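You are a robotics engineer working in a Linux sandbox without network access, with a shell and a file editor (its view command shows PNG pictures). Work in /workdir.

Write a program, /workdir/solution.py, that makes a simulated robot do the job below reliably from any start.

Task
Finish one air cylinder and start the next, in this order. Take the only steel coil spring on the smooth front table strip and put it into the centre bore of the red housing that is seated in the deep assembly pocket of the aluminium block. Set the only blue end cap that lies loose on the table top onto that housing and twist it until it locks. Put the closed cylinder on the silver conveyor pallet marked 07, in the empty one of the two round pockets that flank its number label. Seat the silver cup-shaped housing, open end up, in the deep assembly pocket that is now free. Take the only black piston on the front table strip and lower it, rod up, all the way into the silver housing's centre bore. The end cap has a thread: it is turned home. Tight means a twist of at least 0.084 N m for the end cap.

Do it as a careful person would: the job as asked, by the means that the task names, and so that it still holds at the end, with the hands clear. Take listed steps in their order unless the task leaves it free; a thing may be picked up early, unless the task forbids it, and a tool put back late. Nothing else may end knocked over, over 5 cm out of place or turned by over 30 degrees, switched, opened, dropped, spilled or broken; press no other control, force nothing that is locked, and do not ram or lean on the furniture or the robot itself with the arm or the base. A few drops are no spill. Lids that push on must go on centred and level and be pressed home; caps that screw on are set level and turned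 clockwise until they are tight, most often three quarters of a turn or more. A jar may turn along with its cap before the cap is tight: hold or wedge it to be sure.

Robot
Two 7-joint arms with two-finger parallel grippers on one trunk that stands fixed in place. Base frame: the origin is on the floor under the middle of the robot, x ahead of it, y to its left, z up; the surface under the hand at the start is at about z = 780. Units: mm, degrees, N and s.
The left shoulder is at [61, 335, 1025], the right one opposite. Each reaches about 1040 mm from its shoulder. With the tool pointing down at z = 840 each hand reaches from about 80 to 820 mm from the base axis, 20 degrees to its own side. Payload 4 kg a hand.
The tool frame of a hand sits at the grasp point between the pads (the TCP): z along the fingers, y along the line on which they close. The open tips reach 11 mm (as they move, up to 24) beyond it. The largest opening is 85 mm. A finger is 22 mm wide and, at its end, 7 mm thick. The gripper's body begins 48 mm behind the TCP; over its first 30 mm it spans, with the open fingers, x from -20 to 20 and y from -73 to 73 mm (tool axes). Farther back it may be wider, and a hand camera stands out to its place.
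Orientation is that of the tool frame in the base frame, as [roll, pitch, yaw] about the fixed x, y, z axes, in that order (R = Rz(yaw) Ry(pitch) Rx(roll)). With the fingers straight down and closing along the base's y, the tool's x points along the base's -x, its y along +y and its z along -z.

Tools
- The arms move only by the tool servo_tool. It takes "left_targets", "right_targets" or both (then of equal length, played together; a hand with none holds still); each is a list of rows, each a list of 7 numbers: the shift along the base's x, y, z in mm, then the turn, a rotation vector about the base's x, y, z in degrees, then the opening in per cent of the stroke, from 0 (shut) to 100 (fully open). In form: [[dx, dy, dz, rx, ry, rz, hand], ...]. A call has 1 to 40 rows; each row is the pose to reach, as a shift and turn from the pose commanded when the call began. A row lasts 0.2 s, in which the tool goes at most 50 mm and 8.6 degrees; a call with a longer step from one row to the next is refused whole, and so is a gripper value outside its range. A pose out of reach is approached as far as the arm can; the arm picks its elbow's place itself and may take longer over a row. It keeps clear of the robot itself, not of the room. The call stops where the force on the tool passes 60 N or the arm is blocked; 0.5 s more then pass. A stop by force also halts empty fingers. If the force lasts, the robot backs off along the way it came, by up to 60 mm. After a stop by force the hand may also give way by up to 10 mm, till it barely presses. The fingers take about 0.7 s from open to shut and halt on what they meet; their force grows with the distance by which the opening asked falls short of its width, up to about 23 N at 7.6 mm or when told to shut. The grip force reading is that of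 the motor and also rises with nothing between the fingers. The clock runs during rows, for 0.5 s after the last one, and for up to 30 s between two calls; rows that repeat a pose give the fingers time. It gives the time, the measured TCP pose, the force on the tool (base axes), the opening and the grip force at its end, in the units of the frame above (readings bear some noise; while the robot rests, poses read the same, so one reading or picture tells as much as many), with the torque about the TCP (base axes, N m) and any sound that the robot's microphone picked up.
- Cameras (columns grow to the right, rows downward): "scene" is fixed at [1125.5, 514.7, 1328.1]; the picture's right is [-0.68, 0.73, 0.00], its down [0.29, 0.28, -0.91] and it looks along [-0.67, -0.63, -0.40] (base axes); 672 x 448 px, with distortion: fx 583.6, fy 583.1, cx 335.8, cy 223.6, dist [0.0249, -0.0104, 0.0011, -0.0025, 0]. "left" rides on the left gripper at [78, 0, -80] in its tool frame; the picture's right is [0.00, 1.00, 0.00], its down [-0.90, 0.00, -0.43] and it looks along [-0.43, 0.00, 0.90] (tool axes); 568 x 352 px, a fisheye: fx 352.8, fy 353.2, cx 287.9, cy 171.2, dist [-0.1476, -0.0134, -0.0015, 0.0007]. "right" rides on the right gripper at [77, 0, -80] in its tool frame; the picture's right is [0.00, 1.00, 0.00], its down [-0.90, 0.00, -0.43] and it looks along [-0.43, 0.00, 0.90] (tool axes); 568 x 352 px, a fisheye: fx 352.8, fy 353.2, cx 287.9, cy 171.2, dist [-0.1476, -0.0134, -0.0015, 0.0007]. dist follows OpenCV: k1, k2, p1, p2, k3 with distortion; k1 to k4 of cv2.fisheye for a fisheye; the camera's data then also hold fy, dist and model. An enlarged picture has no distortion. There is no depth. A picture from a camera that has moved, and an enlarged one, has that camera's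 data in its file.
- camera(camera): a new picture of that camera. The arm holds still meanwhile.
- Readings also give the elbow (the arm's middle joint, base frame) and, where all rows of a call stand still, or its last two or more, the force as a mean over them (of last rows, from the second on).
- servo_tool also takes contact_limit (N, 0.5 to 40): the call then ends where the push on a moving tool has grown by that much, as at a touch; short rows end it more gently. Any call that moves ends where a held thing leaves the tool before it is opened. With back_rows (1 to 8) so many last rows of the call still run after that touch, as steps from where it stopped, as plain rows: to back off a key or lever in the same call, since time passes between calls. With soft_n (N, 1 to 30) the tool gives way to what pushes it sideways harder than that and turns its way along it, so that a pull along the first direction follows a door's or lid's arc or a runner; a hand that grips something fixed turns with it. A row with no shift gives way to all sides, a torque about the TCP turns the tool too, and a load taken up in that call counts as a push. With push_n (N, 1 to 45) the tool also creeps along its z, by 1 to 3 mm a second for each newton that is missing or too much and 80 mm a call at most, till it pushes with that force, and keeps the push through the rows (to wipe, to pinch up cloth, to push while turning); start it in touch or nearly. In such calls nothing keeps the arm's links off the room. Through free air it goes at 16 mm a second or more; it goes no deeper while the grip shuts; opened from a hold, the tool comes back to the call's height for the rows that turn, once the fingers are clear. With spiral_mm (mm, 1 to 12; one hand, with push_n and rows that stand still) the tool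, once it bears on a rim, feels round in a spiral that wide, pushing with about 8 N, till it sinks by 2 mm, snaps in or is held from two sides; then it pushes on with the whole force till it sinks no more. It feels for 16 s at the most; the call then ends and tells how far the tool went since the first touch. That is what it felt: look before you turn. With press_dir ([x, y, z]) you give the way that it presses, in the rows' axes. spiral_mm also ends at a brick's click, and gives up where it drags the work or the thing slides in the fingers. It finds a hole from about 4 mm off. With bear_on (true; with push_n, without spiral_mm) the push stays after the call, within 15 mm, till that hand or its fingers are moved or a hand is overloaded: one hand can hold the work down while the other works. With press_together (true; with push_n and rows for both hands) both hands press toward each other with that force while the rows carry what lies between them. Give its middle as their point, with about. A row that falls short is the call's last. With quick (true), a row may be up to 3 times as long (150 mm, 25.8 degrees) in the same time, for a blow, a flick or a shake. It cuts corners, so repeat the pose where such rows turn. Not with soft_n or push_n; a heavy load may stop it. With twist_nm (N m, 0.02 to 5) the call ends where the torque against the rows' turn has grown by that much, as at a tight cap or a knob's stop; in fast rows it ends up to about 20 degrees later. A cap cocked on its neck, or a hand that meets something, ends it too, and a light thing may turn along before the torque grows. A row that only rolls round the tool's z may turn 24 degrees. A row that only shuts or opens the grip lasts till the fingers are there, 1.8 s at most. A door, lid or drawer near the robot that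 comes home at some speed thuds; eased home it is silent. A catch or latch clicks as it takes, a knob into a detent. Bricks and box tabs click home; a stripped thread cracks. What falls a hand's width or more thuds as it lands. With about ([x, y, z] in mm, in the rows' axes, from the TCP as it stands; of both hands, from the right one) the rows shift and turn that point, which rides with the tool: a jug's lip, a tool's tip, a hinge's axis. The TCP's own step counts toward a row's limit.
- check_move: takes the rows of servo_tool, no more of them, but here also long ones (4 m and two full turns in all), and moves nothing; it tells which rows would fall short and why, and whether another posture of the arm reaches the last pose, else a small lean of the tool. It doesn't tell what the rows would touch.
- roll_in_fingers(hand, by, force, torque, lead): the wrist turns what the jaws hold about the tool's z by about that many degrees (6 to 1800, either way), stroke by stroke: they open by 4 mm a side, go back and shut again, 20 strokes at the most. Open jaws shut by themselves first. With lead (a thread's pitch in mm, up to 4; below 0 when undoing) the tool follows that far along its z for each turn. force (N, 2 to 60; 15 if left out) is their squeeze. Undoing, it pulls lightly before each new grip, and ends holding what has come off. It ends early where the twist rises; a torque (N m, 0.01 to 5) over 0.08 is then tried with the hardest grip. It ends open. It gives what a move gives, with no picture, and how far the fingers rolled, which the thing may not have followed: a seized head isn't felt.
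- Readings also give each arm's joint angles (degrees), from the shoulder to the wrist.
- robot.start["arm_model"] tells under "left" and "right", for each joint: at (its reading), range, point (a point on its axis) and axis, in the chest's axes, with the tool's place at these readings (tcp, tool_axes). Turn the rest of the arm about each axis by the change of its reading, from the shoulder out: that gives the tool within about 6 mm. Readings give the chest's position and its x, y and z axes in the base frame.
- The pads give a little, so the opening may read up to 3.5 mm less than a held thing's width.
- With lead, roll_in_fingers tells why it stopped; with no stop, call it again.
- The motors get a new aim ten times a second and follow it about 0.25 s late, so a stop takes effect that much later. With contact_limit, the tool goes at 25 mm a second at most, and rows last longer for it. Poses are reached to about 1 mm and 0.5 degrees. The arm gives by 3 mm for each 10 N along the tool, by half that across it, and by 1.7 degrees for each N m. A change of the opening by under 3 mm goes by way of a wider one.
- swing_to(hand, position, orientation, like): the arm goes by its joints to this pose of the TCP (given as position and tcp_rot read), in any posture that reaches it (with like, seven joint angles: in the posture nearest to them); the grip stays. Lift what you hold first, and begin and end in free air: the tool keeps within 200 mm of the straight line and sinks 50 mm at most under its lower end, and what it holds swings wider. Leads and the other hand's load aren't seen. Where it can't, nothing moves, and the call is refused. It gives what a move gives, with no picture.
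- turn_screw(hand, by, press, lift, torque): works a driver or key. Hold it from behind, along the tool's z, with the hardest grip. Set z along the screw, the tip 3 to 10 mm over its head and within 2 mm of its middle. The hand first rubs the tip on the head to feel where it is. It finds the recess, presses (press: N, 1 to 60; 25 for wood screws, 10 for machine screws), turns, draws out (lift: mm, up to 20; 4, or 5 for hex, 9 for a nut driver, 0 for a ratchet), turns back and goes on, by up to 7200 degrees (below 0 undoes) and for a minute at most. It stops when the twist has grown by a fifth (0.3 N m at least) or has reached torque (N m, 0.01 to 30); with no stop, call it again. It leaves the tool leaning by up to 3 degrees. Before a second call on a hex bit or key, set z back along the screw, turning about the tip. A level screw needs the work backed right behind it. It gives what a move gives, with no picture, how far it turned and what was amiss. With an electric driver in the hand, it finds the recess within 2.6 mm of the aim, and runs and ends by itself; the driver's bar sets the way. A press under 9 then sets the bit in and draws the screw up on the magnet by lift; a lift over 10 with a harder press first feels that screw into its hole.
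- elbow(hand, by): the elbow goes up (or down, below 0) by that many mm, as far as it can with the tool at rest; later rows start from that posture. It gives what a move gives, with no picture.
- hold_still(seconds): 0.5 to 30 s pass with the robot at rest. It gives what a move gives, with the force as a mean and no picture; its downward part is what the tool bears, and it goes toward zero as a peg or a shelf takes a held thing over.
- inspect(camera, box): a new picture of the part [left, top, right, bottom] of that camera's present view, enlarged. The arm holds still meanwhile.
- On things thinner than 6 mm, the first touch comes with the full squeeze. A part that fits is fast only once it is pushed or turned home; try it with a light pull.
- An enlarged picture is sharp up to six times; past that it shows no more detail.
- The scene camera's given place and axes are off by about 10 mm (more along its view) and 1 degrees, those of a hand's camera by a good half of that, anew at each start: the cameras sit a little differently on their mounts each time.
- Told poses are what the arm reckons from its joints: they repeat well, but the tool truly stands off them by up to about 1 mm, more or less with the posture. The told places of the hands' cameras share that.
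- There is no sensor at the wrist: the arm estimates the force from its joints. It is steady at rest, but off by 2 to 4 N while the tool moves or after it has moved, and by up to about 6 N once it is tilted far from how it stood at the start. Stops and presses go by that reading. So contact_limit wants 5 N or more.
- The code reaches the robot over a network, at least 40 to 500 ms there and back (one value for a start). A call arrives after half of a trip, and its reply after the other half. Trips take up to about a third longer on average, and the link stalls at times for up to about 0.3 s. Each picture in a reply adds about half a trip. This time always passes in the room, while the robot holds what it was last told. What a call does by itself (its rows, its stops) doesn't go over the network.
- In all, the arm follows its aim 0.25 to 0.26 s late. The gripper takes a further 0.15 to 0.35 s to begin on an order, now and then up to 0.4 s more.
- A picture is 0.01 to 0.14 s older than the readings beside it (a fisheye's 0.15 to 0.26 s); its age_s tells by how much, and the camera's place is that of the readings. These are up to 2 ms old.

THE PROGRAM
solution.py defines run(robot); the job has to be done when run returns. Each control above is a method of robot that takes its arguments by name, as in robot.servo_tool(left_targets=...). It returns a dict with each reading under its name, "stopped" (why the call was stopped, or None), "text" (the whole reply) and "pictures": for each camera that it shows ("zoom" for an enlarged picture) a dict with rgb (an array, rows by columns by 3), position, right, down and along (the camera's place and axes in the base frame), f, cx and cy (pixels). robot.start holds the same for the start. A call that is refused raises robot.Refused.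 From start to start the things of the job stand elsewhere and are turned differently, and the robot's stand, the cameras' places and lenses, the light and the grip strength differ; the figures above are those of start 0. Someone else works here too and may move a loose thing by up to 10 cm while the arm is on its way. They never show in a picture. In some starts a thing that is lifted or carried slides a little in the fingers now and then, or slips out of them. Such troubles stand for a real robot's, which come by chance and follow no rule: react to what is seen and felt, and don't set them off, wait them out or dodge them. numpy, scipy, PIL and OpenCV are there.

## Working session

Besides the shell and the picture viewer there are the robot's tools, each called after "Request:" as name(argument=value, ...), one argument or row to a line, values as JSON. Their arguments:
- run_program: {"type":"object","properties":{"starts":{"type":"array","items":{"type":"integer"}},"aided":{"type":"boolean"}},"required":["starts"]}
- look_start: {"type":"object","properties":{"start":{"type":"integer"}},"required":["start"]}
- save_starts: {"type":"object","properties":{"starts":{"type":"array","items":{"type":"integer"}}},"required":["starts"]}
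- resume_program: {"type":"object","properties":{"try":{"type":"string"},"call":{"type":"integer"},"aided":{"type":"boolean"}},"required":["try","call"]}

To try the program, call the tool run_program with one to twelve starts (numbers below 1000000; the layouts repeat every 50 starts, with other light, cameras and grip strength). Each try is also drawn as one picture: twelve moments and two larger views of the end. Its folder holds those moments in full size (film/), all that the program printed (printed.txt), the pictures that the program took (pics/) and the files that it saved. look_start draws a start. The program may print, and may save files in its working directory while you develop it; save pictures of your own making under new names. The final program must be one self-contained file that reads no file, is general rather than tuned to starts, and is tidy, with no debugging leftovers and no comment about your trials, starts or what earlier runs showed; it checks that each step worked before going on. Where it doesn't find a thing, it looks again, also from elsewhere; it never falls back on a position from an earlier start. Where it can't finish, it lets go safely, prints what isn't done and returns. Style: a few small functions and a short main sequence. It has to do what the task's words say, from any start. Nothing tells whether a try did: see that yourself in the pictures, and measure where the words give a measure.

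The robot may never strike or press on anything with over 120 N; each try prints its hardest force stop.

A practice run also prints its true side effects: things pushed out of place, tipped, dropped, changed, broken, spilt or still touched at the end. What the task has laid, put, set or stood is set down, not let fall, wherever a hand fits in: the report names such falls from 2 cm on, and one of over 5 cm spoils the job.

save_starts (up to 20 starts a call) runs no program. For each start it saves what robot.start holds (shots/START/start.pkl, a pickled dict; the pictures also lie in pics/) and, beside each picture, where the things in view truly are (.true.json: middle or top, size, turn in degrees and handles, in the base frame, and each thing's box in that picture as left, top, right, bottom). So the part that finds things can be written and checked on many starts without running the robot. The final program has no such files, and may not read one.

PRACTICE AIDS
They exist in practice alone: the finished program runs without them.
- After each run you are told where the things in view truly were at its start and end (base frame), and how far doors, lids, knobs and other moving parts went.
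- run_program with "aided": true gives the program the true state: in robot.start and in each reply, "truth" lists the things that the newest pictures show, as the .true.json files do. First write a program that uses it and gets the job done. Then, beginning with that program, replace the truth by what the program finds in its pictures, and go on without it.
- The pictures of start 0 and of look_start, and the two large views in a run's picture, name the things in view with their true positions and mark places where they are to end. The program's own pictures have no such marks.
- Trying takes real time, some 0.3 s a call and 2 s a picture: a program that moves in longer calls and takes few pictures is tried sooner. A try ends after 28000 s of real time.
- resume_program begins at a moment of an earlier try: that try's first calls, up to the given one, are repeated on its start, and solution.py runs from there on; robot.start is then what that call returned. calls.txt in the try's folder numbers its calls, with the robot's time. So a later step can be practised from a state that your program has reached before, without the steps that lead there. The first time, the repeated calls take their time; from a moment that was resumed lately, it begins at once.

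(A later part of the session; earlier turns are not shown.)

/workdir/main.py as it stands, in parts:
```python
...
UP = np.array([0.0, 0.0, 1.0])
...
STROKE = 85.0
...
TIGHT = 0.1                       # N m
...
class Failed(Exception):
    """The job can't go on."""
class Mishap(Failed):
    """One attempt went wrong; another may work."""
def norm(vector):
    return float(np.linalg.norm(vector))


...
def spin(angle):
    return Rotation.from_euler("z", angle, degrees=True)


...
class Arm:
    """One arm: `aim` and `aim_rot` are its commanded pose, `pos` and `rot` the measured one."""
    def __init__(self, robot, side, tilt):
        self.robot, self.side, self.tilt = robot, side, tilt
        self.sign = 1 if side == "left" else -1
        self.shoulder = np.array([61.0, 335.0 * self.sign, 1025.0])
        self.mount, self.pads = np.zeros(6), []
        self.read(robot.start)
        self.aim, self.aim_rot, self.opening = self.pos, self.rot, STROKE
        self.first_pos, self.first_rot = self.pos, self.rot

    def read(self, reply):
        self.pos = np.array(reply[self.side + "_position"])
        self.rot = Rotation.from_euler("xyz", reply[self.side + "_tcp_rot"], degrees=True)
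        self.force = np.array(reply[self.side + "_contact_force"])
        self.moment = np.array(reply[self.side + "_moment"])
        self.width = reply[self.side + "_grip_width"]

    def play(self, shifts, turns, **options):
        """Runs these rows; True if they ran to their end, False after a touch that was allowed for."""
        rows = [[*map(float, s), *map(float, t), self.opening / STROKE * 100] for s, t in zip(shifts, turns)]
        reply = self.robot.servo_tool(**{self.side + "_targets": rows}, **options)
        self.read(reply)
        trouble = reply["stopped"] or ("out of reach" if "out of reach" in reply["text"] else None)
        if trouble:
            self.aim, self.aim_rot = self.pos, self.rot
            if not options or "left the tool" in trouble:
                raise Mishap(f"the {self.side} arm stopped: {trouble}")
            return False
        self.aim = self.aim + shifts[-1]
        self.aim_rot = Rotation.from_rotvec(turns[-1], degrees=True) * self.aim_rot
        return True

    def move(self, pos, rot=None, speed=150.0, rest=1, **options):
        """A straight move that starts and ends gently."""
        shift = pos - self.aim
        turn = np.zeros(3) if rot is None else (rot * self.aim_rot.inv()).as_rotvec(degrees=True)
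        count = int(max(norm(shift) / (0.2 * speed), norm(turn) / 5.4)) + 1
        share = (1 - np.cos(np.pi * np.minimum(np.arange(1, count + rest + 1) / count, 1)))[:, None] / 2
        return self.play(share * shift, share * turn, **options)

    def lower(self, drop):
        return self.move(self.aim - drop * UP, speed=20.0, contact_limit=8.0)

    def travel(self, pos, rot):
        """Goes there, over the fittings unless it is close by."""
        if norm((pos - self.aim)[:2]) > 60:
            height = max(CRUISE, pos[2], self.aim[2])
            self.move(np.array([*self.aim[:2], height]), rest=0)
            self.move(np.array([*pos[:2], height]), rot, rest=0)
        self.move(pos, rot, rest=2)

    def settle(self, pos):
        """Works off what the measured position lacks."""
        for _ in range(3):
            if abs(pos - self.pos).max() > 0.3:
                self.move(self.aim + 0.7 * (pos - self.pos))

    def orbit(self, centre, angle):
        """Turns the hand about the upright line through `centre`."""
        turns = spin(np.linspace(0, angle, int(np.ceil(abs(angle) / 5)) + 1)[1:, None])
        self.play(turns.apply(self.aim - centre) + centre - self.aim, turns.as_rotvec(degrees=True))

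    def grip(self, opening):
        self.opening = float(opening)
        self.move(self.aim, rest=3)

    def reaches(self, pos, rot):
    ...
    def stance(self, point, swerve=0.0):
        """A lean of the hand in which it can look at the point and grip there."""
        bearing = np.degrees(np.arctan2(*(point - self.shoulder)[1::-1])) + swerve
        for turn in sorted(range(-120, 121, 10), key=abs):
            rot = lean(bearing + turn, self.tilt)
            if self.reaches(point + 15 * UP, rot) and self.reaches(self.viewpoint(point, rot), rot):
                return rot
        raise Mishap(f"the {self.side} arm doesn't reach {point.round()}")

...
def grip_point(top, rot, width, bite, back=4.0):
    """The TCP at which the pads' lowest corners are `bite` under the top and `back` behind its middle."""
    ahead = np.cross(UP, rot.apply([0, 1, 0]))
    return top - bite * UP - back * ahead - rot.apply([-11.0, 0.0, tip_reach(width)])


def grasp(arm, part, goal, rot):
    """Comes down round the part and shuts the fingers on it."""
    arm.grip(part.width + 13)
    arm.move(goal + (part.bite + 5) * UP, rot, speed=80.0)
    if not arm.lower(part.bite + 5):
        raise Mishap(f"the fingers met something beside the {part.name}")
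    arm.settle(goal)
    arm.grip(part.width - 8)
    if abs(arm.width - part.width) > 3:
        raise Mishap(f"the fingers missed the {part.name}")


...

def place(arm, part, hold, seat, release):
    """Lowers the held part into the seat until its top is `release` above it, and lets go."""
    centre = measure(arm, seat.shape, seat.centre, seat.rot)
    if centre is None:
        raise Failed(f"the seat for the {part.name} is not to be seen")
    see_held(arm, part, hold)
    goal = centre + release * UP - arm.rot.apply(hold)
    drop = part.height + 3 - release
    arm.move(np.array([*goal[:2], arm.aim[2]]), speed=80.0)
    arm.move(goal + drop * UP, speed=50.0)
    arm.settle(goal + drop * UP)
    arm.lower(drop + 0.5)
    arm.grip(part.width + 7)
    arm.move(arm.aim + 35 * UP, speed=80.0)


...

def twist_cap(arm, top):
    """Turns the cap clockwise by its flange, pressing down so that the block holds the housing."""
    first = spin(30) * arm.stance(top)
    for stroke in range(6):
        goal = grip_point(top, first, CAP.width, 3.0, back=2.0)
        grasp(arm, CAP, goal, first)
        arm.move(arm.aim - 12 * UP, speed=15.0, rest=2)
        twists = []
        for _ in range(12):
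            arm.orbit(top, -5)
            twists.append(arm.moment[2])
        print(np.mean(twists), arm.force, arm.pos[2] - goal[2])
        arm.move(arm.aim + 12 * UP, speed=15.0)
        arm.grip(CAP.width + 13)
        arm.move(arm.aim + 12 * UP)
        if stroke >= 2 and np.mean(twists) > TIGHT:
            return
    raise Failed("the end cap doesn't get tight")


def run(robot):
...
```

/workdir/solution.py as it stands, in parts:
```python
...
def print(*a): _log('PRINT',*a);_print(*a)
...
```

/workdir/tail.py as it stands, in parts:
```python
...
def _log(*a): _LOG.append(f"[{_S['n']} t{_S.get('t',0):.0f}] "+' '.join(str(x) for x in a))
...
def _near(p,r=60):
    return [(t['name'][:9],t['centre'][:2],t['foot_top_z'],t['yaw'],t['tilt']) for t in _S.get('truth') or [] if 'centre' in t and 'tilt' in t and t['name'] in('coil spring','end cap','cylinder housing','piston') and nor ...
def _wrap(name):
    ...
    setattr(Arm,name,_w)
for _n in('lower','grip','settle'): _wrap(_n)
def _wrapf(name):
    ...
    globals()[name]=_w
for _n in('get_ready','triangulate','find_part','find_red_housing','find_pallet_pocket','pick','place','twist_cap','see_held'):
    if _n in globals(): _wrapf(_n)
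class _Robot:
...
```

View /workdir/v/a.png

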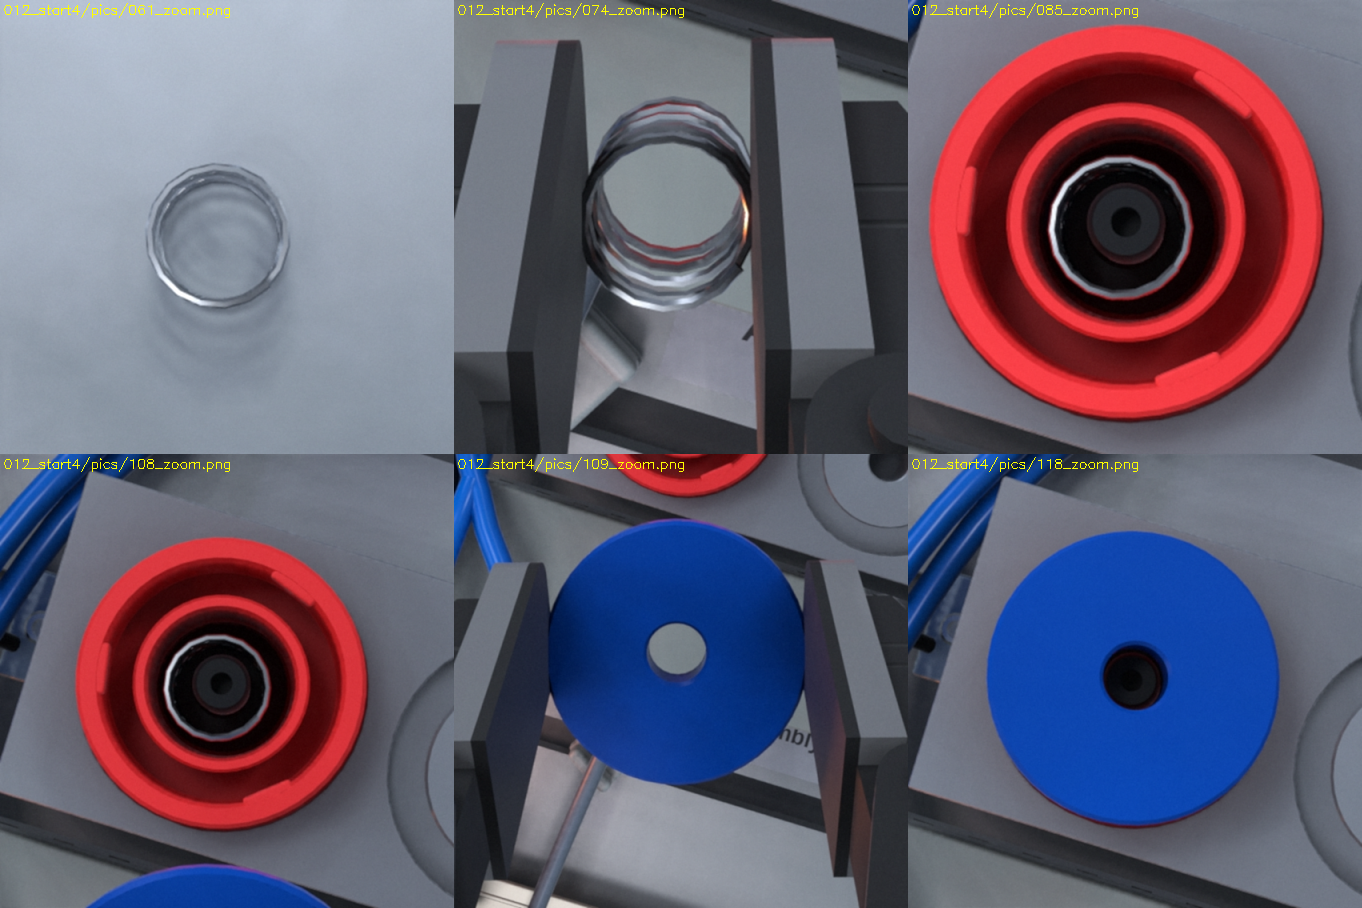

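```bash
cd /workdir && cat > ex9.py <<'E'

np.set_printoptions(suppress=True, linewidth=200, legacy='1.25')
def run(robot):
    R=Arm(robot,'right',25);R.opening=32;P=np.array([790.8,-103.2,861.7])
    def tr():
        T={t['name']:t for t in robot.camera(camera='right')['truth'] if 'centre' in t and norm(np.array(t['centre'])-P)<60}
        return [(T[k]['centre'],T[k]['tilt']) for k in('end cap','cylinder housing') if k in T]
    for d in [(0,0),(-.5,0),(-1,0),(-1.5,0),(0,0),(.5,0),(1,0),(1.5,0),(0,0),(0,-.5),(0,-1),(0,-1.5),(0,0),(0,.5),(0,1),(0,1.5)]:
        R.move(P+[*d,0]);R.settle(P+[*d,0]);a=R.pos-P;R.move(R.aim-[0,0,3]);b=R.pos-P;R.move(R.aim-[0,0,4],speed=20);print(d,a.round(1),b.round(1),(R.pos-P).round(1),R.force,tr());R.move(R.aim+[0,0,7])
E
cat main.py ex9.py > solution.py
```

```text
(no output)
```

Request:
resume_program(
  try="012_start4",
  call=94,
  aided=true,
)

```text
start 4: the program ran to its end; ended at 229 s after 122 calls; force stops 0; side effects: housing in block is still touched; cap is still touched; picture: runs/013_start4/film.png
truly, at the start (base frame, mm): coil spring middle [420.0, 13.0, 788.0], turned -90.0 degrees; housing in block top [794.0, -102.0, 810.0], turned -90.0 degrees; cylinder housing middle [794.0, -102.0, 819.0], turned -40.0 degrees; rear right pocket of pallet seven top [782.0, 263.0, 936.0], turned -90.0 degrees; cylinder housing middle [435.0, -112.0, 792.0], turned 157.0 degrees; deep assembly pocket top [794.0, -102.0, 807.0], turned -90.0 degrees; piston middle [420.0, -187.0, 790.0], turned -90.0 degrees; housing silver top [435.0, -112.0, 783.0], turned 46.0 degrees; cylinder housing middle [663.0, 263.0, 948.0], turned -35.0 degrees
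truly, at the end (base frame, mm): coil spring middle [794.0, -101.0, 828.0], turned -107.0 degrees; housing in block top [794.0, -101.0, 815.0], turned -92.0 degrees; cylinder housing middle [794.0, -101.0, 825.0], turned -42.0 degrees; rear right pocket of pallet seven top [782.0, 263.0, 936.0], turned -90.0 degrees; cylinder housing middle [435.0, -112.0, 792.0], turned 157.0 degrees; deep assembly pocket top [794.0, -102.0, 807.0], turned -90.0 degrees; piston middle [420.0, -187.0, 790.0], turned -90.0 degrees; housing silver top [435.0, -112.0, 783.0], turned 46.0 degrees; end cap middle [794.0, -101.0, 838.0], turned -86.0 degrees; piston middle [795.0, -101.0, 826.0], turned -91.0 degrees; duct cover middle [747.0, -24.0, 809.0], turned -90.0 degrees; coil spring middle [834.0, -282.0, 806.0], turned -90.0 degrees; spring slide middle [834.0, -325.0, 796.0], slid to 0.0 (shut 0.0, open 80.0); coil spring middle [834.0, -362.0, 813.0], turned -90.0 degrees; plate clamp knob middle [903.0, 136.0, 793.0], turned to 0.0 degrees (shut 0.0, open 360.0); duct cover middle [747.0, -375.0, 809.0], turned -90.0 degrees
truly, parts that move: conveyor clamp knob turns from 0 (shut) to 360 (open) degrees: 0 at the start, 0 to 0 on the way, 0 at the end; plate clamp knob turns from 0 (shut) to 360 (open) degrees: 0 at the start, 0 to 0 on the way, 0 at the end; spring slide slides from 0 (shut) to 80 (open) mm: 0 at the start, 0 to 0 on the way, 0 at the end; outer left cupboard door turns from 0 (shut) to 100 (open) degrees: 0 at the start, 0 to 0 on the way, 0 at the end
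(0, 0) [ 0.2 -0.7  0.8] [-0.1 -0.6 -2.8] [ 0.5 -0.6 -6.2] [-1.1 -4.7 -0.4] [([795.0, -103.0, 832.0], 0), ([795.0, -103.0, 819.0], 0)]
(-0.5, 0) [-0.7  0.   0.2] [-0.6  0.  -3.3] [-0.8  0.1 -6.3] [ 0.9 -1.1  2.6] [([793.0, -102.0, 833.0], 0), ([794.0, -102.0, 820.0], 0)]
(-1, 0) [-0.9  0.   0.5] [-0.8  0.1 -2.7] [-0.9 -0.6 -5.9] [-0.3 -1.9  1.9] [([793.0, -102.0, 833.0], 2), ([794.0, -102.0, 820.0], 2)]
(-1.5, 0) [-1.2  0.1 -0.1] [-1.3 -0.1 -1.3] [-1.3 -0.1 -5. ] [ 2.8 -3.6  1.1] [([793.0, -102.0, 834.0], 2), ([793.0, -102.0, 821.0], 2)]
(0, 0) [ 0.3 -0.2  0.5] [ 0.2 -0.4 -2.9] [ 0.2 -0.2 -5.7] [ 1.9 -4.3  0.7] [([794.0, -102.0, 833.0], 3), ([795.0, -102.0, 820.0], 2)]
(0.5, 0) [0.8 0.1 0.4] [ 0.6  0.1 -3.2] [ 0.9  0.3 -5.9] [-2.  -3.   1.2] [([795.0, -102.0, 833.0], 1), ([795.0, -102.0, 820.0], 1)]
(1, 0) [ 1.  -0.3 -0.1] [ 0.9 -0.2 -2.8] [ 1.   0.2 -6.2] [-1.1 -2.8  0.4] [([795.0, -102.0, 833.0], 1), ([795.0, -102.0, 820.0], 1)]
(1.5, 0) [ 2.6 -0.3  1.4] [ 2.1  0.6 -2.8] [ 2.3  0.7 -3.1] [-2.7 -0.6  3.1] [([796.0, -101.0, 836.0], 0), ([794.0, -102.0, 819.0], 0)]
(0, 0) [-0.3 -0.1 -0.2] [ 0.2  0.  -2.9] [ 0.4 -0.1 -3.4] [-1.  -4.1  2.7] [([795.0, -102.0, 835.0], 1), ([794.0, -102.0, 820.0], 1)]
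(0, -0.5) [-0.6 -0.8 -0.7] [-0.2 -0.5 -4.3] [ 0.  -0.5 -6.5] [-3.  -0.9  2.1] [([794.0, -102.0, 832.0], 0), ([794.0, -102.0, 820.0], 0)]
(0, -1) [-0.4 -1.3 -0.1] [-0.2 -1.  -3. ] [-0.3 -1.  -6.2] [-0.6 -1.8  0.5] [([794.0, -103.0, 832.0], 0), ([794.0, -103.0, 820.0], 0)]
(0, -1.5) [ 0.2 -1.2  0.3] [ 0.1 -1.2 -2.2] [ 0.4 -1.4 -6.3] [-2.3  0.   0.6] [([794.0, -103.0, 833.0], 0), ([795.0, -103.0, 820.0], 0)]
(0, 0) [-0.6  0.4 -0.1] [-0.5  0.6 -2.7] [ 0.1  0.7 -6.1] [-0.1  0.2  0.9] [([794.0, -101.0, 833.0], 1), ([794.0, -101.0, 820.0], 1)]
(0, 0.5) [0.3 0.8 0.7] [ 0.3  0.8 -2.9] [-0.6  0.6 -6.1] [ 0.1 -1.8 -0.6] [([794.0, -101.0, 833.0], 1), ([794.0, -101.0, 820.0], 1)]
(0, 1) [ 0.   0.8 -0.2] [-0.1  0.8 -2. ] [ 0.2  0.9 -6.1] [-2.1 -4.8  0.5] [([794.0, -101.0, 833.0], 1), ([795.0, -101.0, 820.0], 1)]
(0, 1.5) [0.3 1.  0.2] [ 0.3  1.  -1. ] [ 0.4  0.9 -5.8] [-1.2 -7.3  0.8] [([795.0, -101.0, 833.0], 1), ([795.0, -101.0, 820.0], 1)]
```

```bash
cd /workdir && cat > ex9.py <<'E'

np.set_printoptions(suppress=True, linewidth=200, legacy='1.25')
def run(robot):
    R=Arm(robot,'right',25);R.opening=32;rng=np.random.default_rng(0);E={}
    for k in range(12):
      G=np.array([790.8,-103.2,870])+rng.uniform(-15,15,3)*[1,1,0]
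      for m in 'abcde':
        R.move(G+[-38,-12,36],rest=2);R.move(G+[0,0,36],speed=80)
        if m=='a': R.move(G,speed=50)
        if m=='b': R.move(G+[0,0,3],speed=50);R.settle(G+[0,0,3]);R.move(R.aim-[0,0,3])
        if m=='c':
            for h in(18,9,4,0): R.move(G+[0,0,h]+(R.aim-R.pos),speed=40)
        if m=='d':
            for h in(18,9,4,0): R.move(G+[0,0,h]+.5*(R.aim-R.pos),speed=40)
        if m=='e':
            R.move(G+[0,0,8],speed=50);n=12;t=np.arange(1,n+1);r=2.5*(1-t/n);s=np.stack([r*np.cos(t*np.pi/2),r*np.sin(t*np.pi/2),-8*t/n],1);R.play(s,0*s)
        E.setdefault(m,[]).append(R.pos-G)
    for m,e in E.items(): e=np.array(e);print(m,e.mean(0).round(2),e.std(0).round(2),abs(e).max(0).round(2))
E
cat main.py ex9.py > solution.py
```

```text
(no output)
```

Request:
resume_program(
  try="012_start4",
  call=91,
  aided=true,
)

```text
start 4: the program crashed; ended at 416 s after 229 calls; force stops 0; side effects: none; picture: runs/014_start4/film.png
truly, at the start (base frame, mm): coil spring middle [420.0, 13.0, 788.0], turned -90.0 degrees; housing in block top [794.0, -102.0, 810.0], turned -90.0 degrees; cylinder housing middle [794.0, -102.0, 819.0], turned -40.0 degrees; rear right pocket of pallet seven top [782.0, 263.0, 936.0], turned -90.0 degrees; cylinder housing middle [435.0, -112.0, 792.0], turned 157.0 degrees; deep assembly pocket top [794.0, -102.0, 807.0], turned -90.0 degrees; piston middle [420.0, -187.0, 790.0], turned -90.0 degrees; housing silver top [435.0, -112.0, 783.0], turned 46.0 degrees; cylinder housing middle [663.0, 263.0, 948.0], turned -35.0 degrees
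truly, at the end (base frame, mm): coil spring middle [794.0, -102.0, 822.0], turned -109.0 degrees; housing in block top [794.0, -102.0, 810.0], turned -90.0 degrees; cylinder housing middle [794.0, -102.0, 819.0], turned -40.0 degrees; rear right pocket of pallet seven top [782.0, 263.0, 936.0], turned -90.0 degrees; cylinder housing middle [435.0, -112.0, 792.0], turned 157.0 degrees; deep assembly pocket top [794.0, -102.0, 807.0], turned -90.0 degrees; piston middle [420.0, -187.0, 790.0], turned -90.0 degrees; housing silver top [435.0, -112.0, 783.0], turned 46.0 degrees; end cap middle [781.0, -109.0, 836.0], turned -91.0 degrees; piston middle [794.0, -102.0, 820.0], turned -90.0 degrees; duct cover middle [747.0, -24.0, 809.0], turned -90.0 degrees; coil spring middle [834.0, -282.0, 806.0], turned -90.0 degrees; spring slide middle [834.0, -325.0, 796.0], slid to 0.0 (shut 0.0, open 80.0); round inductor middle [998.0, -293.0, 828.0], turned -70.0 degrees; plate clamp knob middle [903.0, 136.0, 793.0], turned to 0.0 degrees (shut 0.0, open 360.0); duct cover middle [747.0, -375.0, 809.0], turned -90.0 degrees
truly, parts that move: conveyor clamp knob turns from 0 (shut) to 360 (open) degrees: 0 at the start, 0 to 0 on the way, 0 at the end; plate clamp knob turns from 0 (shut) to 360 (open) degrees: 0 at the start, 0 to 0 on the way, 0 at the end; spring slide slides from 0 (shut) to 80 (open) mm: 0 at the start, 0 to 0 on the way, 0 at the end; outer left cupboard door turns from 0 (shut) to 100 (open) degrees: 0 at the start, 0 to 0 on the way, 0 at the end
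Traceback (most recent call last):
  File "solution.py", line 557, in run
    R.move(G+[0,0,8],speed=50);n=12;t=np.arange(1,n+1);r=2.5*(1-t/n);s=np.stack([r*np.cos(t*np.pi/2),r*np.sin(t*np.pi/2),-8*t/n],1);R.play(s,0*s)
    ~~~~~~^^^^^^^^^^^^^^^^^^^^
  File "solution.py", line 289, in move
    return self.play(share * shift, share * turn, **options)
           ~~~~~~~~~^^^^^^^^^^^^^^^^^^^^^^^^^^^^^^^^^^^^^^^^
  File "solution.py", line 277, in play
    raise Mishap(f"the {self.side} arm stopped: {trouble}")
<run_path>.Mishap: the right arm stopped: stopped in row 1 (right hand): the held thing left the tool; the commanded pose is now the measured one
```

Request:
resume_program(
  try="012_start4",
  call=71,
  aided=true,
)

```text
start 4: the program ran to its end; ended at 493 s after 303 calls; force stops 0; side effects: none; picture: runs/015_start4/film.png
truly, at the start (base frame, mm): coil spring middle [420.0, 13.0, 788.0], turned -90.0 degrees; housing in block top [794.0, -102.0, 810.0], turned -90.0 degrees; cylinder housing middle [794.0, -102.0, 819.0], turned -40.0 degrees; rear right pocket of pallet seven top [782.0, 263.0, 936.0], turned -90.0 degrees; cylinder housing middle [435.0, -112.0, 792.0], turned 157.0 degrees; deep assembly pocket top [794.0, -102.0, 807.0], turned -90.0 degrees; piston middle [420.0, -187.0, 790.0], turned -90.0 degrees; housing silver top [435.0, -112.0, 783.0], turned 46.0 degrees; cylinder housing middle [663.0, 263.0, 948.0], turned -35.0 degrees
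truly, at the end (base frame, mm): coil spring middle [794.0, -102.0, 822.0], turned -109.0 degrees; housing in block top [794.0, -102.0, 810.0], turned -90.0 degrees; cylinder housing middle [794.0, -102.0, 819.0], turned -40.0 degrees; rear right pocket of pallet seven top [782.0, 263.0, 936.0], turned -90.0 degrees; cylinder housing middle [435.0, -112.0, 792.0], turned 157.0 degrees; deep assembly pocket top [794.0, -102.0, 807.0], turned -90.0 degrees; piston middle [420.0, -187.0, 790.0], turned -90.0 degrees; housing silver top [435.0, -112.0, 783.0], turned 46.0 degrees; piston middle [794.0, -102.0, 820.0], turned -90.0 degrees; duct cover middle [747.0, -24.0, 809.0], turned -90.0 degrees; end cap middle [687.0, -170.0, 784.0], turned -90.0 degrees; coil spring middle [834.0, -282.0, 806.0], turned -90.0 degrees; spring slide middle [834.0, -325.0, 796.0], slid to 0.0 (shut 0.0, open 80.0); coil spring middle [834.0, -362.0, 813.0], turned -90.0 degrees; plate clamp knob middle [903.0, 136.0, 793.0], turned to 0.0 degrees (shut 0.0, open 360.0); round inductor middle [998.0, -293.0, 828.0], turned -70.0 degrees
truly, parts that move: conveyor clamp knob turns from 0 (shut) to 360 (open) degrees: 0 at the start, 0 to 0 on the way, 0 at the end; plate clamp knob turns from 0 (shut) to 360 (open) degrees: 0 at the start, 0 to 0 on the way, 0 at the end; spring slide slides from 0 (shut) to 80 (open) mm: 0 at the start, 0 to 0 on the way, 0 at the end; outer left cupboard door turns from 0 (shut) to 100 (open) degrees: 0 at the start, 0 to 0 on the way, 0 at the end
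a [ 0.14 -0.47 -0.43] [0.22 0.24 0.22] [0.48 0.8  0.8 ]
b [-0.15 -0.03 -0.41] [0.38 0.38 0.29] [0.79 1.1  0.7 ]
c [-0.11 -0.05  0.1 ] [0.41 0.55 0.22] [0.75 1.12 0.5 ]
d [ 0.24 -0.2  -0.17] [0.29 0.31 0.29] [0.65 0.92 0.8 ]
e [ 0.28 -0.25 -0.43] [0.29 0.33 0.26] [0.75 0.8  0.9 ]
```

```bash
cd /workdir && python3 - <<'E'
s=open('main.py').read()
a=s.index('    def settle(');b=s.index('    def orbit(')
s=s[:a]+s[b:]
s=s.replace("    arm.settle(goal)\n","")
s=s.replace('''def place(arm,''','''def feel_in(arm, floor):
    """Lowers the TCP to that height, feeling round in a spiral wherever the part catches."""
    angles = 2.4 * np.sqrt(np.arange(1, 41))
    spiral = spin(np.degrees(angles)[:, None]).apply([1.0, 0.0, 0.0]) * 0.2 * angles[:, None]
    steps = iter(np.diff(spiral, axis=0, prepend=0))
    while arm.aim[2] > floor + 0.01:
        arm.move(arm.aim - min(7.5, arm.aim[2] - floor) * UP, speed=20.0)
        while arm.pos[2] - arm.aim[2] > 2.0:
            step = next(steps, None)
            if step is None:
                return False
            arm.move(arm.aim + step, rest=0)
    return True


def place(arm,''')
s=s.replace('''    arm.settle(goal + drop * UP)
    arm.lower(drop + 0.5)
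''','''    if not feel_in(arm, goal[2]):
        raise Mishap(f"the {part.name} doesn't go in")
''')
open('main.py','w').write(s)
t=open('tail.py').read()
t=t.replace("('lower','grip','settle')","('lower','grip')").replace("'see_held'):\n","'see_held','feel_in'):\n").replace("        return r\n    globals","        if name=='feel_in': _log('  felt',r,(a[0].pos-a[0].aim).round(1),a[0].force,_near(a[0].pos,30))\n        return r\n    globals")
t=t.replace("[(t['name'][:9],t['centre'][:2],t['foot_top_z'],t['yaw'],t['tilt']) for","['%s %d,%d,%d y%d t%d'%(t['name'][:3],*t['centre'],t['yaw'],t['tilt']) for")
open('tail.py','w').write(t)
E
cat main.py tail.py > solution.py
```

```text
(no output)
```

Request:
run_program(
  starts=[4],
  aided=true,
)

```text
start 4: the program ran to its end; ended at 179 s after 145 calls; force stops 0; side effects: cap is still touched; picture: runs/016_start4/film.png
truly, at the start (base frame, mm): coil spring middle [420.0, 13.0, 788.0], turned -90.0 degrees; housing in block top [794.0, -102.0, 810.0], turned -90.0 degrees; cylinder housing middle [794.0, -102.0, 819.0], turned -40.0 degrees; rear right pocket of pallet seven top [782.0, 263.0, 936.0], turned -90.0 degrees; cylinder housing middle [435.0, -112.0, 792.0], turned 157.0 degrees; deep assembly pocket top [794.0, -102.0, 807.0], turned -90.0 degrees; piston middle [420.0, -187.0, 790.0], turned -90.0 degrees; housing silver top [435.0, -112.0, 783.0], turned 46.0 degrees; cylinder housing middle [663.0, 263.0, 948.0], turned -35.0 degrees
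truly, at the end (base frame, mm): housing in block top [795.0, -102.0, 811.0], turned -146.0 degrees; cylinder housing middle [795.0, -103.0, 820.0], turned -96.0 degrees; rear right pocket of pallet seven top [782.0, 263.0, 936.0], turned -90.0 degrees; cylinder housing middle [435.0, -112.0, 792.0], turned 157.0 degrees; deep assembly pocket top [794.0, -102.0, 807.0], turned -90.0 degrees; piston middle [420.0, -187.0, 790.0], turned -90.0 degrees; housing silver top [435.0, -112.0, 783.0], turned 46.0 degrees; end cap middle [796.0, -103.0, 833.0], turned 157.0 degrees; piston middle [796.0, -103.0, 821.0], turned -146.0 degrees; duct cover middle [747.0, -24.0, 809.0], turned -90.0 degrees; coil spring middle [834.0, -282.0, 806.0], turned -90.0 degrees; spring slide middle [834.0, -325.0, 796.0], slid to 0.0 (shut 0.0, open 80.0); plate clamp knob middle [903.0, 136.0, 793.0], turned to 0.0 degrees (shut 0.0, open 360.0); duct cover middle [747.0, -375.0, 809.0], turned -90.0 degrees; round inductor middle [998.0, -293.0, 828.0], turned -70.0 degrees; conveyor clamp knob middle [866.0, 188.0, 792.0], turned to 0.0 degrees (shut 0.0, open 360.0)
truly, parts that move: conveyor clamp knob turns from 0 (shut) to 360 (open) degrees: 0 at the start, 0 to 0 on the way, 0 at the end; plate clamp knob turns from 0 (shut) to 360 (open) degrees: 0 at the start, 0 to 0 on the way, 0 at the end; spring slide slides from 0 (shut) to 80 (open) mm: 0 at the start, 0 to 0 on the way, 0 at the end; outer left cupboard door turns from 0 (shut) to 100 (open) degrees: 0 at the start, 0 to 0 on the way, 0 at the end
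spring [ 0.9 -0.1  2.7]
end cap [ 0.7 -0.1 -0.3]
0.02666666666666666 [-7.7 -3.1 13.4] 0.9339996104222337
0.21250000000000002 [-2.7 -1.2  8.1] -3.4660003895777436
1),'F',self.force,'w',self.width,_near(self.pos,30) if name!='settle' else '');return r
  File "solution.py", line 309, in grip
    self.move(self.aim, rest=3)
    ~~~~~~~~~^^^^^^^^^^^^^^^^^^
  File "solution.py", line 289, in move
    return self.play(share * shift, share * turn, **options)
           ~~~~~~~~~^^^^^^^^^^^^^^^^^^^^^^^^^^^^^^^^^^^^^^^^
  File "solution.py", line 277, in play
    raise Mishap(f"the {self.side} arm stopped: {trouble}")
<run_path>.Mishap: the right arm stopped: stopped in row 3 (right hand): the held thing left the tool; the commanded pose is now the measured one
```

```bash
cd /workdir && cut -c1-260 runs/016_start4/log.txt | sed -n '/place end cap/,/PRINT 1),/p' | grep -v "^  "
```

```text
[83 t106] place end cap right
[87 t110]   fit#20 place/measure RED_RIM pic 87 [ 794.5 -102.3  832.4] d [-0.  -0.1  0. ] pitch 0.0 q 0.84
[87 t110] see_held end cap right
[88 t110]   fit#21 place/see_held BLUE_DISC pic 88 [ 755.9 -114.1  878.1] d [-0.5 -0.1 -1.1] pitch -2.2 q 0.88
[88 t110]   held Fit(centre=array([-5.85287475, -0.07706154, 18.94763427]), pitch=-2.2266703150020826, quality=0.8770106970074516) ['end 756,-114,875 y-87 t0'] [ 753.3 -115.   897.7]
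[90 t113] feel_in right
[97 t119]   felt True [-0.   0.1 -0. ] [-2.3 -0.9 -0.6] ['coi 796,-102,823 y-116 t0', 'cyl 795,-102,820 y-40 t0', 'end 795,-102,832 y-87 t0', 'pis 796,-102,820 y-90 t0']
[98 t121]     grip (47.0,)  pos [ 792.4 -103.5  855.3] err [-0.   0.2  0.1] F [-2.6 -0.5 -1.3] w 47.5 ['coi 796,-102,822 y-116 t0', 'cyl 795,-102,819 y-39 t0', 'end 795,-102,832 y-86 t0', 'pis 795,-102,820 y-90 t0']
[101 t123]   fit#22 put/measure BLUE_DISC pic 101 [ 795.2 -102.2  836.3] d [ 0.7 -0.1 -0.3] pitch 0.0 q 0.95
[101 t123] PRINT end cap [ 0.7 -0.1 -0.3]
[101 t123] twist_cap right
[102 t125]     grip (53.0,)  pos [ 752.4 -115.3  901.6] err [-0.5  0.  -0. ] F [ 1.  -4.7 -0.6] w 53.6 []
[104 t129]     lower (12.0,) True pos [ 793.4 -103.1  858.5] err [-0.   0.2 -0.2] F [ 0.  -0.9 -1.1] w 53.6 ['coi 796,-102,822 y-116 t0', 'cyl 795,-102,819 y-39 t0', 'end 795,-102,832 y-86 t0', 'pis 795,-102,820 y-90 t0']
[105 t130]     grip (32.0,)  pos [ 793.5 -103.2  860.1] err [0.1 0.1 1.4] F [-0.6 -0.5  0.9] w 38.2 ['coi 796,-101,822 y-116 t0', 'cyl 795,-101,819 y-39 t0', 'end 795,-101,832 y-86 t0', 'pis 795,-101,820 y-90 t0']
[118 t142] PRINT 0.02666666666666666 [-7.7 -3.1 13.4] 0.9339996104222337
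[120 t146]     grip (53.0,)  pos [ 793.  -101.3  859. ] err [0.  0.5 0.3] F [ 0.1 -2.4  0.1] w 52.9 ['coi 796,-101,822 y-117 t0', 'cyl 795,-102,819 y-41 t0', 'end 795,-102,832 y-147 t0', 'pis 795,-101,820 y-91 t0']
[122 t148]     grip (53.0,)  pos [ 792.5 -101.8  871. ] err [-0.5  0.   0.3] F [ 0.7 -2.4 -1.7] w 52.9 ['coi 796,-101,822 y-117 t0', 'cyl 795,-102,819 y-41 t0', 'end 795,-102,832 y-147 t0', 'pis 795,-101,820 y-91 t0']
[124 t153]     lower (12.0,) True pos [ 793.5 -103.6  858.7] err [ 0.1 -0.3  0. ] F [-2.1 -0.2 -2.4] w 52.9 ['coi 796,-101,822 y-117 t0', 'cyl 795,-102,819 y-41 t0', 'end 795,-102,832 y-147 t0', 'pis 795,-101,820 y-91 t0']
[125 t155]     grip (32.0,)  pos [ 793.5 -103.7  858.9] err [ 0.1 -0.4  0.2] F [-1.7 -2.  -2. ] w 39.2 ['coi 796,-101,823 y-117 t0', 'cyl 795,-102,820 y-41 t0', 'end 795,-102,832 y-146 t0', 'pis 795,-101,820 y-91 t0']
[138 t166] PRINT 0.21250000000000002 [-2.7 -1.2  8.1] -3.4660003895777436
[140 t170]     grip (53.0,)  pos [ 792.9 -102.4  858.5] err [-0.1 -0.6 -0.2] F [-0.8 -2.4  0.4] w 53.6 ['coi 795,-103,822 y-172 t0', 'cyl 794,-102,819 y-96 t0', 'end 794,-102,832 y157 t0', 'pis 794,-102,820 y-146 t0']
[142 t172]     grip (53.0,)  pos [ 792.5 -102.2  870.8] err [-0.5 -0.4  0.1] F [-4.3  0.   1. ] w 53.6 ['coi 795,-103,822 y-172 t0', 'cyl 794,-102,819 y-96 t0', 'end 794,-102,832 y157 t0', 'pis 794,-102,820 y-146 t0']
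[144 t177]     lower (12.0,) True pos [ 793.5 -103.3  859.2] err [ 0.1 -0.   0.5] F [-1.9 -2.2 -1.5] w 53.6 ['coi 795,-103,822 y-172 t0', 'cyl 794,-102,819 y-96 t0', 'end 794,-102,832 y157 t0', 'pis 794,-102,820 y-146 t0']
[145 t179]   !! stopped in row 3 (right hand): the held thing left the tool; the commanded pose is now the measured one ["right joints allow a turn about the tool's z of: [230.0, -160.0]", 'stopped in row 3 (right hand): the held thing left the tool; the comma
[145 t179] PRINT 1),'F',self.force,'w',self.width,_near(self.pos,30) if name!='settle' else '');return r
```

```bash
cd /workdir && cat > ex9.py <<'E'

np.set_printoptions(suppress=True, linewidth=200, legacy='1.25')
def run(robot):
    R=Arm(robot,'right',25);R.opening=47;top=np.array([795.2,-102.2,836.3])
    def tr():
        T={t['name']:t for t in robot.camera(camera='right')['truth'] if 'centre' in t and norm(np.array(t['centre'])-top)<60};c,h=T['end cap'],T['cylinder housing']
        return c['centre'],c['tilt'],c['yaw'],h['yaw'],'rel',(h['yaw']-c['yaw']-50)%360
    first=spin(30)*R.stance(top);R.grip(28);print(tr())
    for d in(6,10,14,14,14,18,22):
        g=grip_point(top,first,28,0,back=0);R.move(g+5*UP,first);R.move(g-d*UP,speed=20);M=[];z=R.pos-g
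        for j in range(12): R.orbit(top,-5);M.append(R.moment[2])
        S=[]
        for j in range(4): R.move(R.aim,rest=10);S.append(R.moment[2])
        print(d,'M',np.mean(M[2:]).round(3),np.std(M).round(2),S,R.force,'w',R.width,z.round(1),(R.pos-g)[2].round(1),tr());R.move(R.aim+(d+5)*UP,speed=40)
E
cat main.py ex9.py > solution.py
```

```text
(no output)
```

Request:
resume_program(
  try="016_start4",
  call=101,
  aided=true,
)

```text
start 4: the program crashed; ended at 286 s after 122 calls; force stops 0; side effects: none; picture: runs/017_start4/film.png
truly, at the start (base frame, mm): coil spring middle [420.0, 13.0, 788.0], turned -90.0 degrees; housing in block top [794.0, -102.0, 810.0], turned -90.0 degrees; cylinder housing middle [794.0, -102.0, 819.0], turned -40.0 degrees; rear right pocket of pallet seven top [782.0, 263.0, 936.0], turned -90.0 degrees; cylinder housing middle [435.0, -112.0, 792.0], turned 157.0 degrees; deep assembly pocket top [794.0, -102.0, 807.0], turned -90.0 degrees; piston middle [420.0, -187.0, 790.0], turned -90.0 degrees; housing silver top [435.0, -112.0, 783.0], turned 46.0 degrees; cylinder housing middle [663.0, 263.0, 948.0], turned -35.0 degrees
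truly, at the end (base frame, mm): coil spring middle [793.0, -101.0, 822.0], turned -9.0 degrees; housing in block top [794.0, -101.0, 810.0], turned 17.0 degrees; cylinder housing middle [794.0, -101.0, 819.0], turned 67.0 degrees; rear right pocket of pallet seven top [782.0, 263.0, 936.0], turned -90.0 degrees; cylinder housing middle [435.0, -112.0, 792.0], turned 157.0 degrees; deep assembly pocket top [794.0, -102.0, 807.0], turned -90.0 degrees; piston middle [420.0, -187.0, 790.0], turned -90.0 degrees; housing silver top [435.0, -112.0, 783.0], turned 46.0 degrees; end cap middle [794.0, -101.0, 832.0], turned -40.0 degrees; piston middle [794.0, -101.0, 820.0], turned 17.0 degrees; duct cover middle [747.0, -24.0, 809.0], turned -90.0 degrees; coil spring middle [834.0, -282.0, 806.0], turned -90.0 degrees; spring slide middle [834.0, -325.0, 796.0], slid to 0.0 (shut 0.0, open 80.0); coil spring middle [834.0, -362.0, 813.0], turned -90.0 degrees; plate clamp knob middle [903.0, 136.0, 793.0], turned to 0.0 degrees (shut 0.0, open 360.0); round inductor middle [998.0, -293.0, 828.0], turned -70.0 degrees
truly, parts that move: conveyor clamp knob turns from 0 (shut) to 360 (open) degrees: 0 at the start, 0 to 0 on the way, 0 at the end; plate clamp knob turns from 0 (shut) to 360 (open) degrees: 0 at the start, 0 to 0 on the way, 0 at the end; spring slide slides from 0 (shut) to 80 (open) mm: 0 at the start, 0 to 0 on the way, 0 at the end; outer left cupboard door turns from 0 (shut) to 100 (open) degrees: 0 at the start, 0 to 0 on the way, 0 at the end
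([795.0, -102.0, 832.0], 0, -86.0, -39.0, 'rel', 357.0)
6 M 0.045 0.12 [0.07, 0.08, 0.07, 0.08] [-0.5 -1.5  8.1] w 28.1 [0.9 0.1 0. ] -0.3 ([795.0, -102.0, 832.0], 0, -144.0, -48.0, 'rel', 46.0)
10 M 0.071 0.11 [0.08, 0.08, 0.07, 0.08] [-3.9 -3.5 10. ] w 28.1 [ 0.9  0.8 -0.5] -0.2 ([795.0, -101.0, 832.0], 0, 161.0, -92.0, 'rel', 57.0)
14 M 0.08 0.09 [0.04, 0.03, 0.03, 0.03] [-3.5 -2.9 13.2] w 28.1 [ 1.6  0.6 -0.4] -0.7 ([795.0, -101.0, 832.0], 0, 108.0, -144.0, 'rel', 58.0)
14 M 0.184 0.12 [0.14, 0.15, 0.14, 0.14] [-2.6 -5.5 12.5] w 28.4 [ 1.9  0.2 -0.6] -0.7 ([795.0, -101.0, 832.0], 0, 59.0, 166.0, 'rel', 57.0)
14 M 0.121 0.13 [-0.1, -0.12, -0.13, -0.15] [-1.1 -2.5 13. ] w 28.4 [ 1.6  0.5 -0.6] -0.7 ([795.0, -101.0, 832.0], 0, 7.0, 114.0, 'rel', 57.0)
18 M 0.148 0.11 [0.3, 0.3, 0.31, 0.31] [-4.6 -5.7 17. ] w 28.8 [ 1.8  0.1 -0.7] -1.0 ([795.0, -101.0, 832.0], 1, -40.0, 67.0, 'rel', 57.0)
Traceback (most recent call last):
  File "solution.py", line 563, in run
    print(d,'M',np.mean(M[2:]).round(3),np.std(M).round(2),S,R.force,'w',R.width,z.round(1),(R.pos-g)[2].round(1),tr());R.move(R.aim+(d+5)*UP,speed=40)
                                                                                                                        ~~~~~~^^^^^^^^^^^^^^^^^^^^^^^^^
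  File "solution.py", line 289, in move
    return self.play(share * shift, share * turn, **options)
           ~~~~~~~~~^^^^^^^^^^^^^^^^^^^^^^^^^^^^^^^^^^^^^^^^
  File "solution.py", line 277, in play
    raise Mishap(f"the {self.side} arm stopped: {trouble}")
<run_path>.Mishap: the right arm stopped: stopped in row 4 (right hand): the held thing left the tool; the commanded pose is now the measured one
```

```bash
cd /workdir && python3 - <<'E'
s=open('main.py').read()
a=s.index('def twist_cap');b=s.index('def run(')
s=s[:a]+'''def twist_cap(arm, top):
    """Turns the cap clockwise under both fingertips; their push keeps the housing from turning freely."""
    first = spin(30) * arm.stance(top)
    touch = grip_point(top, first, 30.0, 0.0, back=1.5)
    arm.grip(30.0)
    twists = []
    for stroke in range(8):
        arm.move(touch + 6 * UP, first)
        arm.move(touch - (15 + stroke) * UP, speed=20.0)
        for _ in range(12):
            arm.orbit(top, -5)
            twists.append(arm.moment[2])
        print(np.mean(twists[-12:]).round(2), arm.force, (arm.pos - touch).round(1))
        arm.move(arm.pos + 6 * UP, speed=40.0)
        if stroke >= 3 and np.mean(twists[-36:]) > TIGHT:
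            return
    raise Failed("the end cap doesn't get tight")


'''+s[b:]
a=s.index('    def play(');b=s.index('    def travel(')
s=s[:a]+'''    def play(self, shifts, turns, **options):
        """Runs these rows and tells why they stopped, if they did."""
        rows = [[*map(float, s), *map(float, t), self.opening / STROKE * 100] for s, t in zip(shifts, turns)]
        reply = self.robot.servo_tool(**{self.side + "_targets": rows}, **options)
        self.read(reply)
        self.aim = self.aim + shifts[-1]
        self.aim_rot = Rotation.from_rotvec(turns[-1], degrees=True) * self.aim_rot
        stopped = reply["stopped"] or ("out of reach" if "out of reach" in reply["text"] else None)
        if stopped:
            self.aim, self.aim_rot = self.pos, self.rot
        return stopped

    def move(self, pos, rot=None, speed=150.0, rest=1, **options):
        """A straight move that starts and ends gently."""
        rot = self.aim_rot if rot is None else rot
        shift, turn = pos - self.aim, (rot * self.aim_rot.inv()).as_rotvec(degrees=True)
        count = int(max(norm(shift) / (0.2 * speed), norm(turn) / 5.4)) + 1
        share = (1 - np.cos(np.pi * np.minimum(np.arange(1, count + rest + 1) / count, 1)))[:, None] / 2
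        stopped = self.play(share * shift, share * turn, **options)
        if stopped and "left the tool" in stopped and not self.holding:
            self.move(pos, rot, speed, rest, **options)
        elif stopped:
            raise Mishap(f"{self.side} arm: {stopped}")

    def lower(self, drop):
        self.move(self.aim - drop * UP, speed=20.0, contact_limit=8.0)

'''+s[b:]
s=s.replace('''    if not arm.lower(part.bite + 5):
        raise Mishap(f"the fingers met something beside the {part.name}")
''','''    arm.lower(part.bite + 5)
''')
s=s.replace('''        self.opening = float(opening)
        self.move(self.aim, rest=3)
''','''        self.opening, self.holding = float(opening), False
        self.move(self.aim, rest=3)
        self.holding = self.width > opening + 3
''').replace("self.mount, self.pads = np.zeros(6), []","self.mount, self.pads, self.holding = np.zeros(6), [], False")
open('main.py','w').write(s)
E
cat main.py tail.py > solution.py
```

```text
(no output)
```

Request:
run_program(
  starts=[4],
  aided=true,
)

```text
start 4: the program ran to its end; ended at 301 s after 248 calls; force stops 0; side effects: none; picture: runs/018_start4/film.png
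truly, at the start (base frame, mm): coil spring middle [420.0, 13.0, 788.0], turned -90.0 degrees; housing in block top [794.0, -102.0, 810.0], turned -90.0 degrees; cylinder housing middle [794.0, -102.0, 819.0], turned -40.0 degrees; rear right pocket of pallet seven top [782.0, 263.0, 936.0], turned -90.0 degrees; cylinder housing middle [435.0, -112.0, 792.0], turned 157.0 degrees; deep assembly pocket top [794.0, -102.0, 807.0], turned -90.0 degrees; piston middle [420.0, -187.0, 790.0], turned -90.0 degrees; housing silver top [435.0, -112.0, 783.0], turned 46.0 degrees; cylinder housing middle [663.0, 263.0, 948.0], turned -35.0 degrees
truly, at the end (base frame, mm): housing in block top [781.0, 263.0, 939.0], turned 108.0 degrees; cylinder housing middle [781.0, 263.0, 948.0], turned 158.0 degrees; rear right pocket of pallet seven top [782.0, 263.0, 936.0], turned -90.0 degrees; cylinder housing middle [795.0, -102.0, 819.0], turned 144.0 degrees; deep assembly pocket top [794.0, -102.0, 807.0], turned -90.0 degrees; piston middle [585.0, -136.0, 787.0], turned -81.0 degrees; housing silver top [795.0, -102.0, 810.0], turned 33.0 degrees; duct cover middle [747.0, -24.0, 809.0], turned -90.0 degrees; coil spring middle [834.0, -282.0, 806.0], turned -90.0 degrees; spring slide middle [834.0, -325.0, 796.0], slid to 0.0 (shut 0.0, open 80.0); duct cover middle [747.0, -375.0, 809.0], turned -90.0 degrees; cylinder housing middle [663.0, 263.0, 948.0], turned -35.0 degrees; round inductor middle [998.0, -293.0, 828.0], turned -70.0 degrees; plate clamp knob middle [903.0, 136.0, 793.0], turned to 0.0 degrees (shut 0.0, open 360.0); conveyor pallet middle [715.0, 296.0, 922.0], turned -90.0 degrees; conveyor clamp knob middle [866.0, 188.0, 792.0], turned to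 0.0 degrees (shut 0.0, open 360.0)
truly, parts that move: conveyor clamp knob turns from 0 (shut) to 360 (open) degrees: 0 at the start, 0 to 0 on the way, 0 at the end; plate clamp knob turns from 0 (shut) to 360 (open) degrees: 0 at the start, 0 to 0 on the way, 0 at the end; spring slide slides from 0 (shut) to 80 (open) mm: 0 at the start, 0 to 0 on the way, 0 at the end; outer left cupboard door turns from 0 (shut) to 100 (open) degrees: 0 at the start, 0 to 0 on the way, 0 at the end
spring [0.  0.5 2.9]
end cap [-0.8  0.3  0.1]
0.13 [-3.8 -4.9 11.4] [ 1.6  1.7 -0.2]
0.1 [-5.5 -5.1 14.1] [ 1.5  0.9 -0.4]
0.15 [-3.9 -3.7 16. ] [ 1.6  1.2 -0.6]
0.15 [-3.2 -4.5 19. ] [ 1.9  1.  -0.3]
closed cylinder [-0.6  0.4 -0.2]
silver housing [0.6 0.6 0.6]
y", line 490, in place
    centre = measure(arm, seat.shape, seat.centre, seat.rot)
  File "solution.py", line 374, in measure
    arm.travel(arm.viewpoint(guess, rot), rot)
    ~~~~~~~~~~^^^^^^^^^^^^^^^^^^^^^^^^^^^^^^^^
  File "solution.py", line 300, in travel
    self.move(np.array([*pos[:2], height]), rot, rest=0)
    ~~~~~~~~~^^^^^^^^^^^^^^^^^^^^^^^^^^^^^^^^^^^^^^^^^^^
  File "solution.py", line 290, in move
    raise Mishap(f"{self.side} arm: {stopped}")
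<run_path>.Mishap: right arm: stopped in row 12 (right hand): the held thing left the tool; the commanded pose is now the measured one
```

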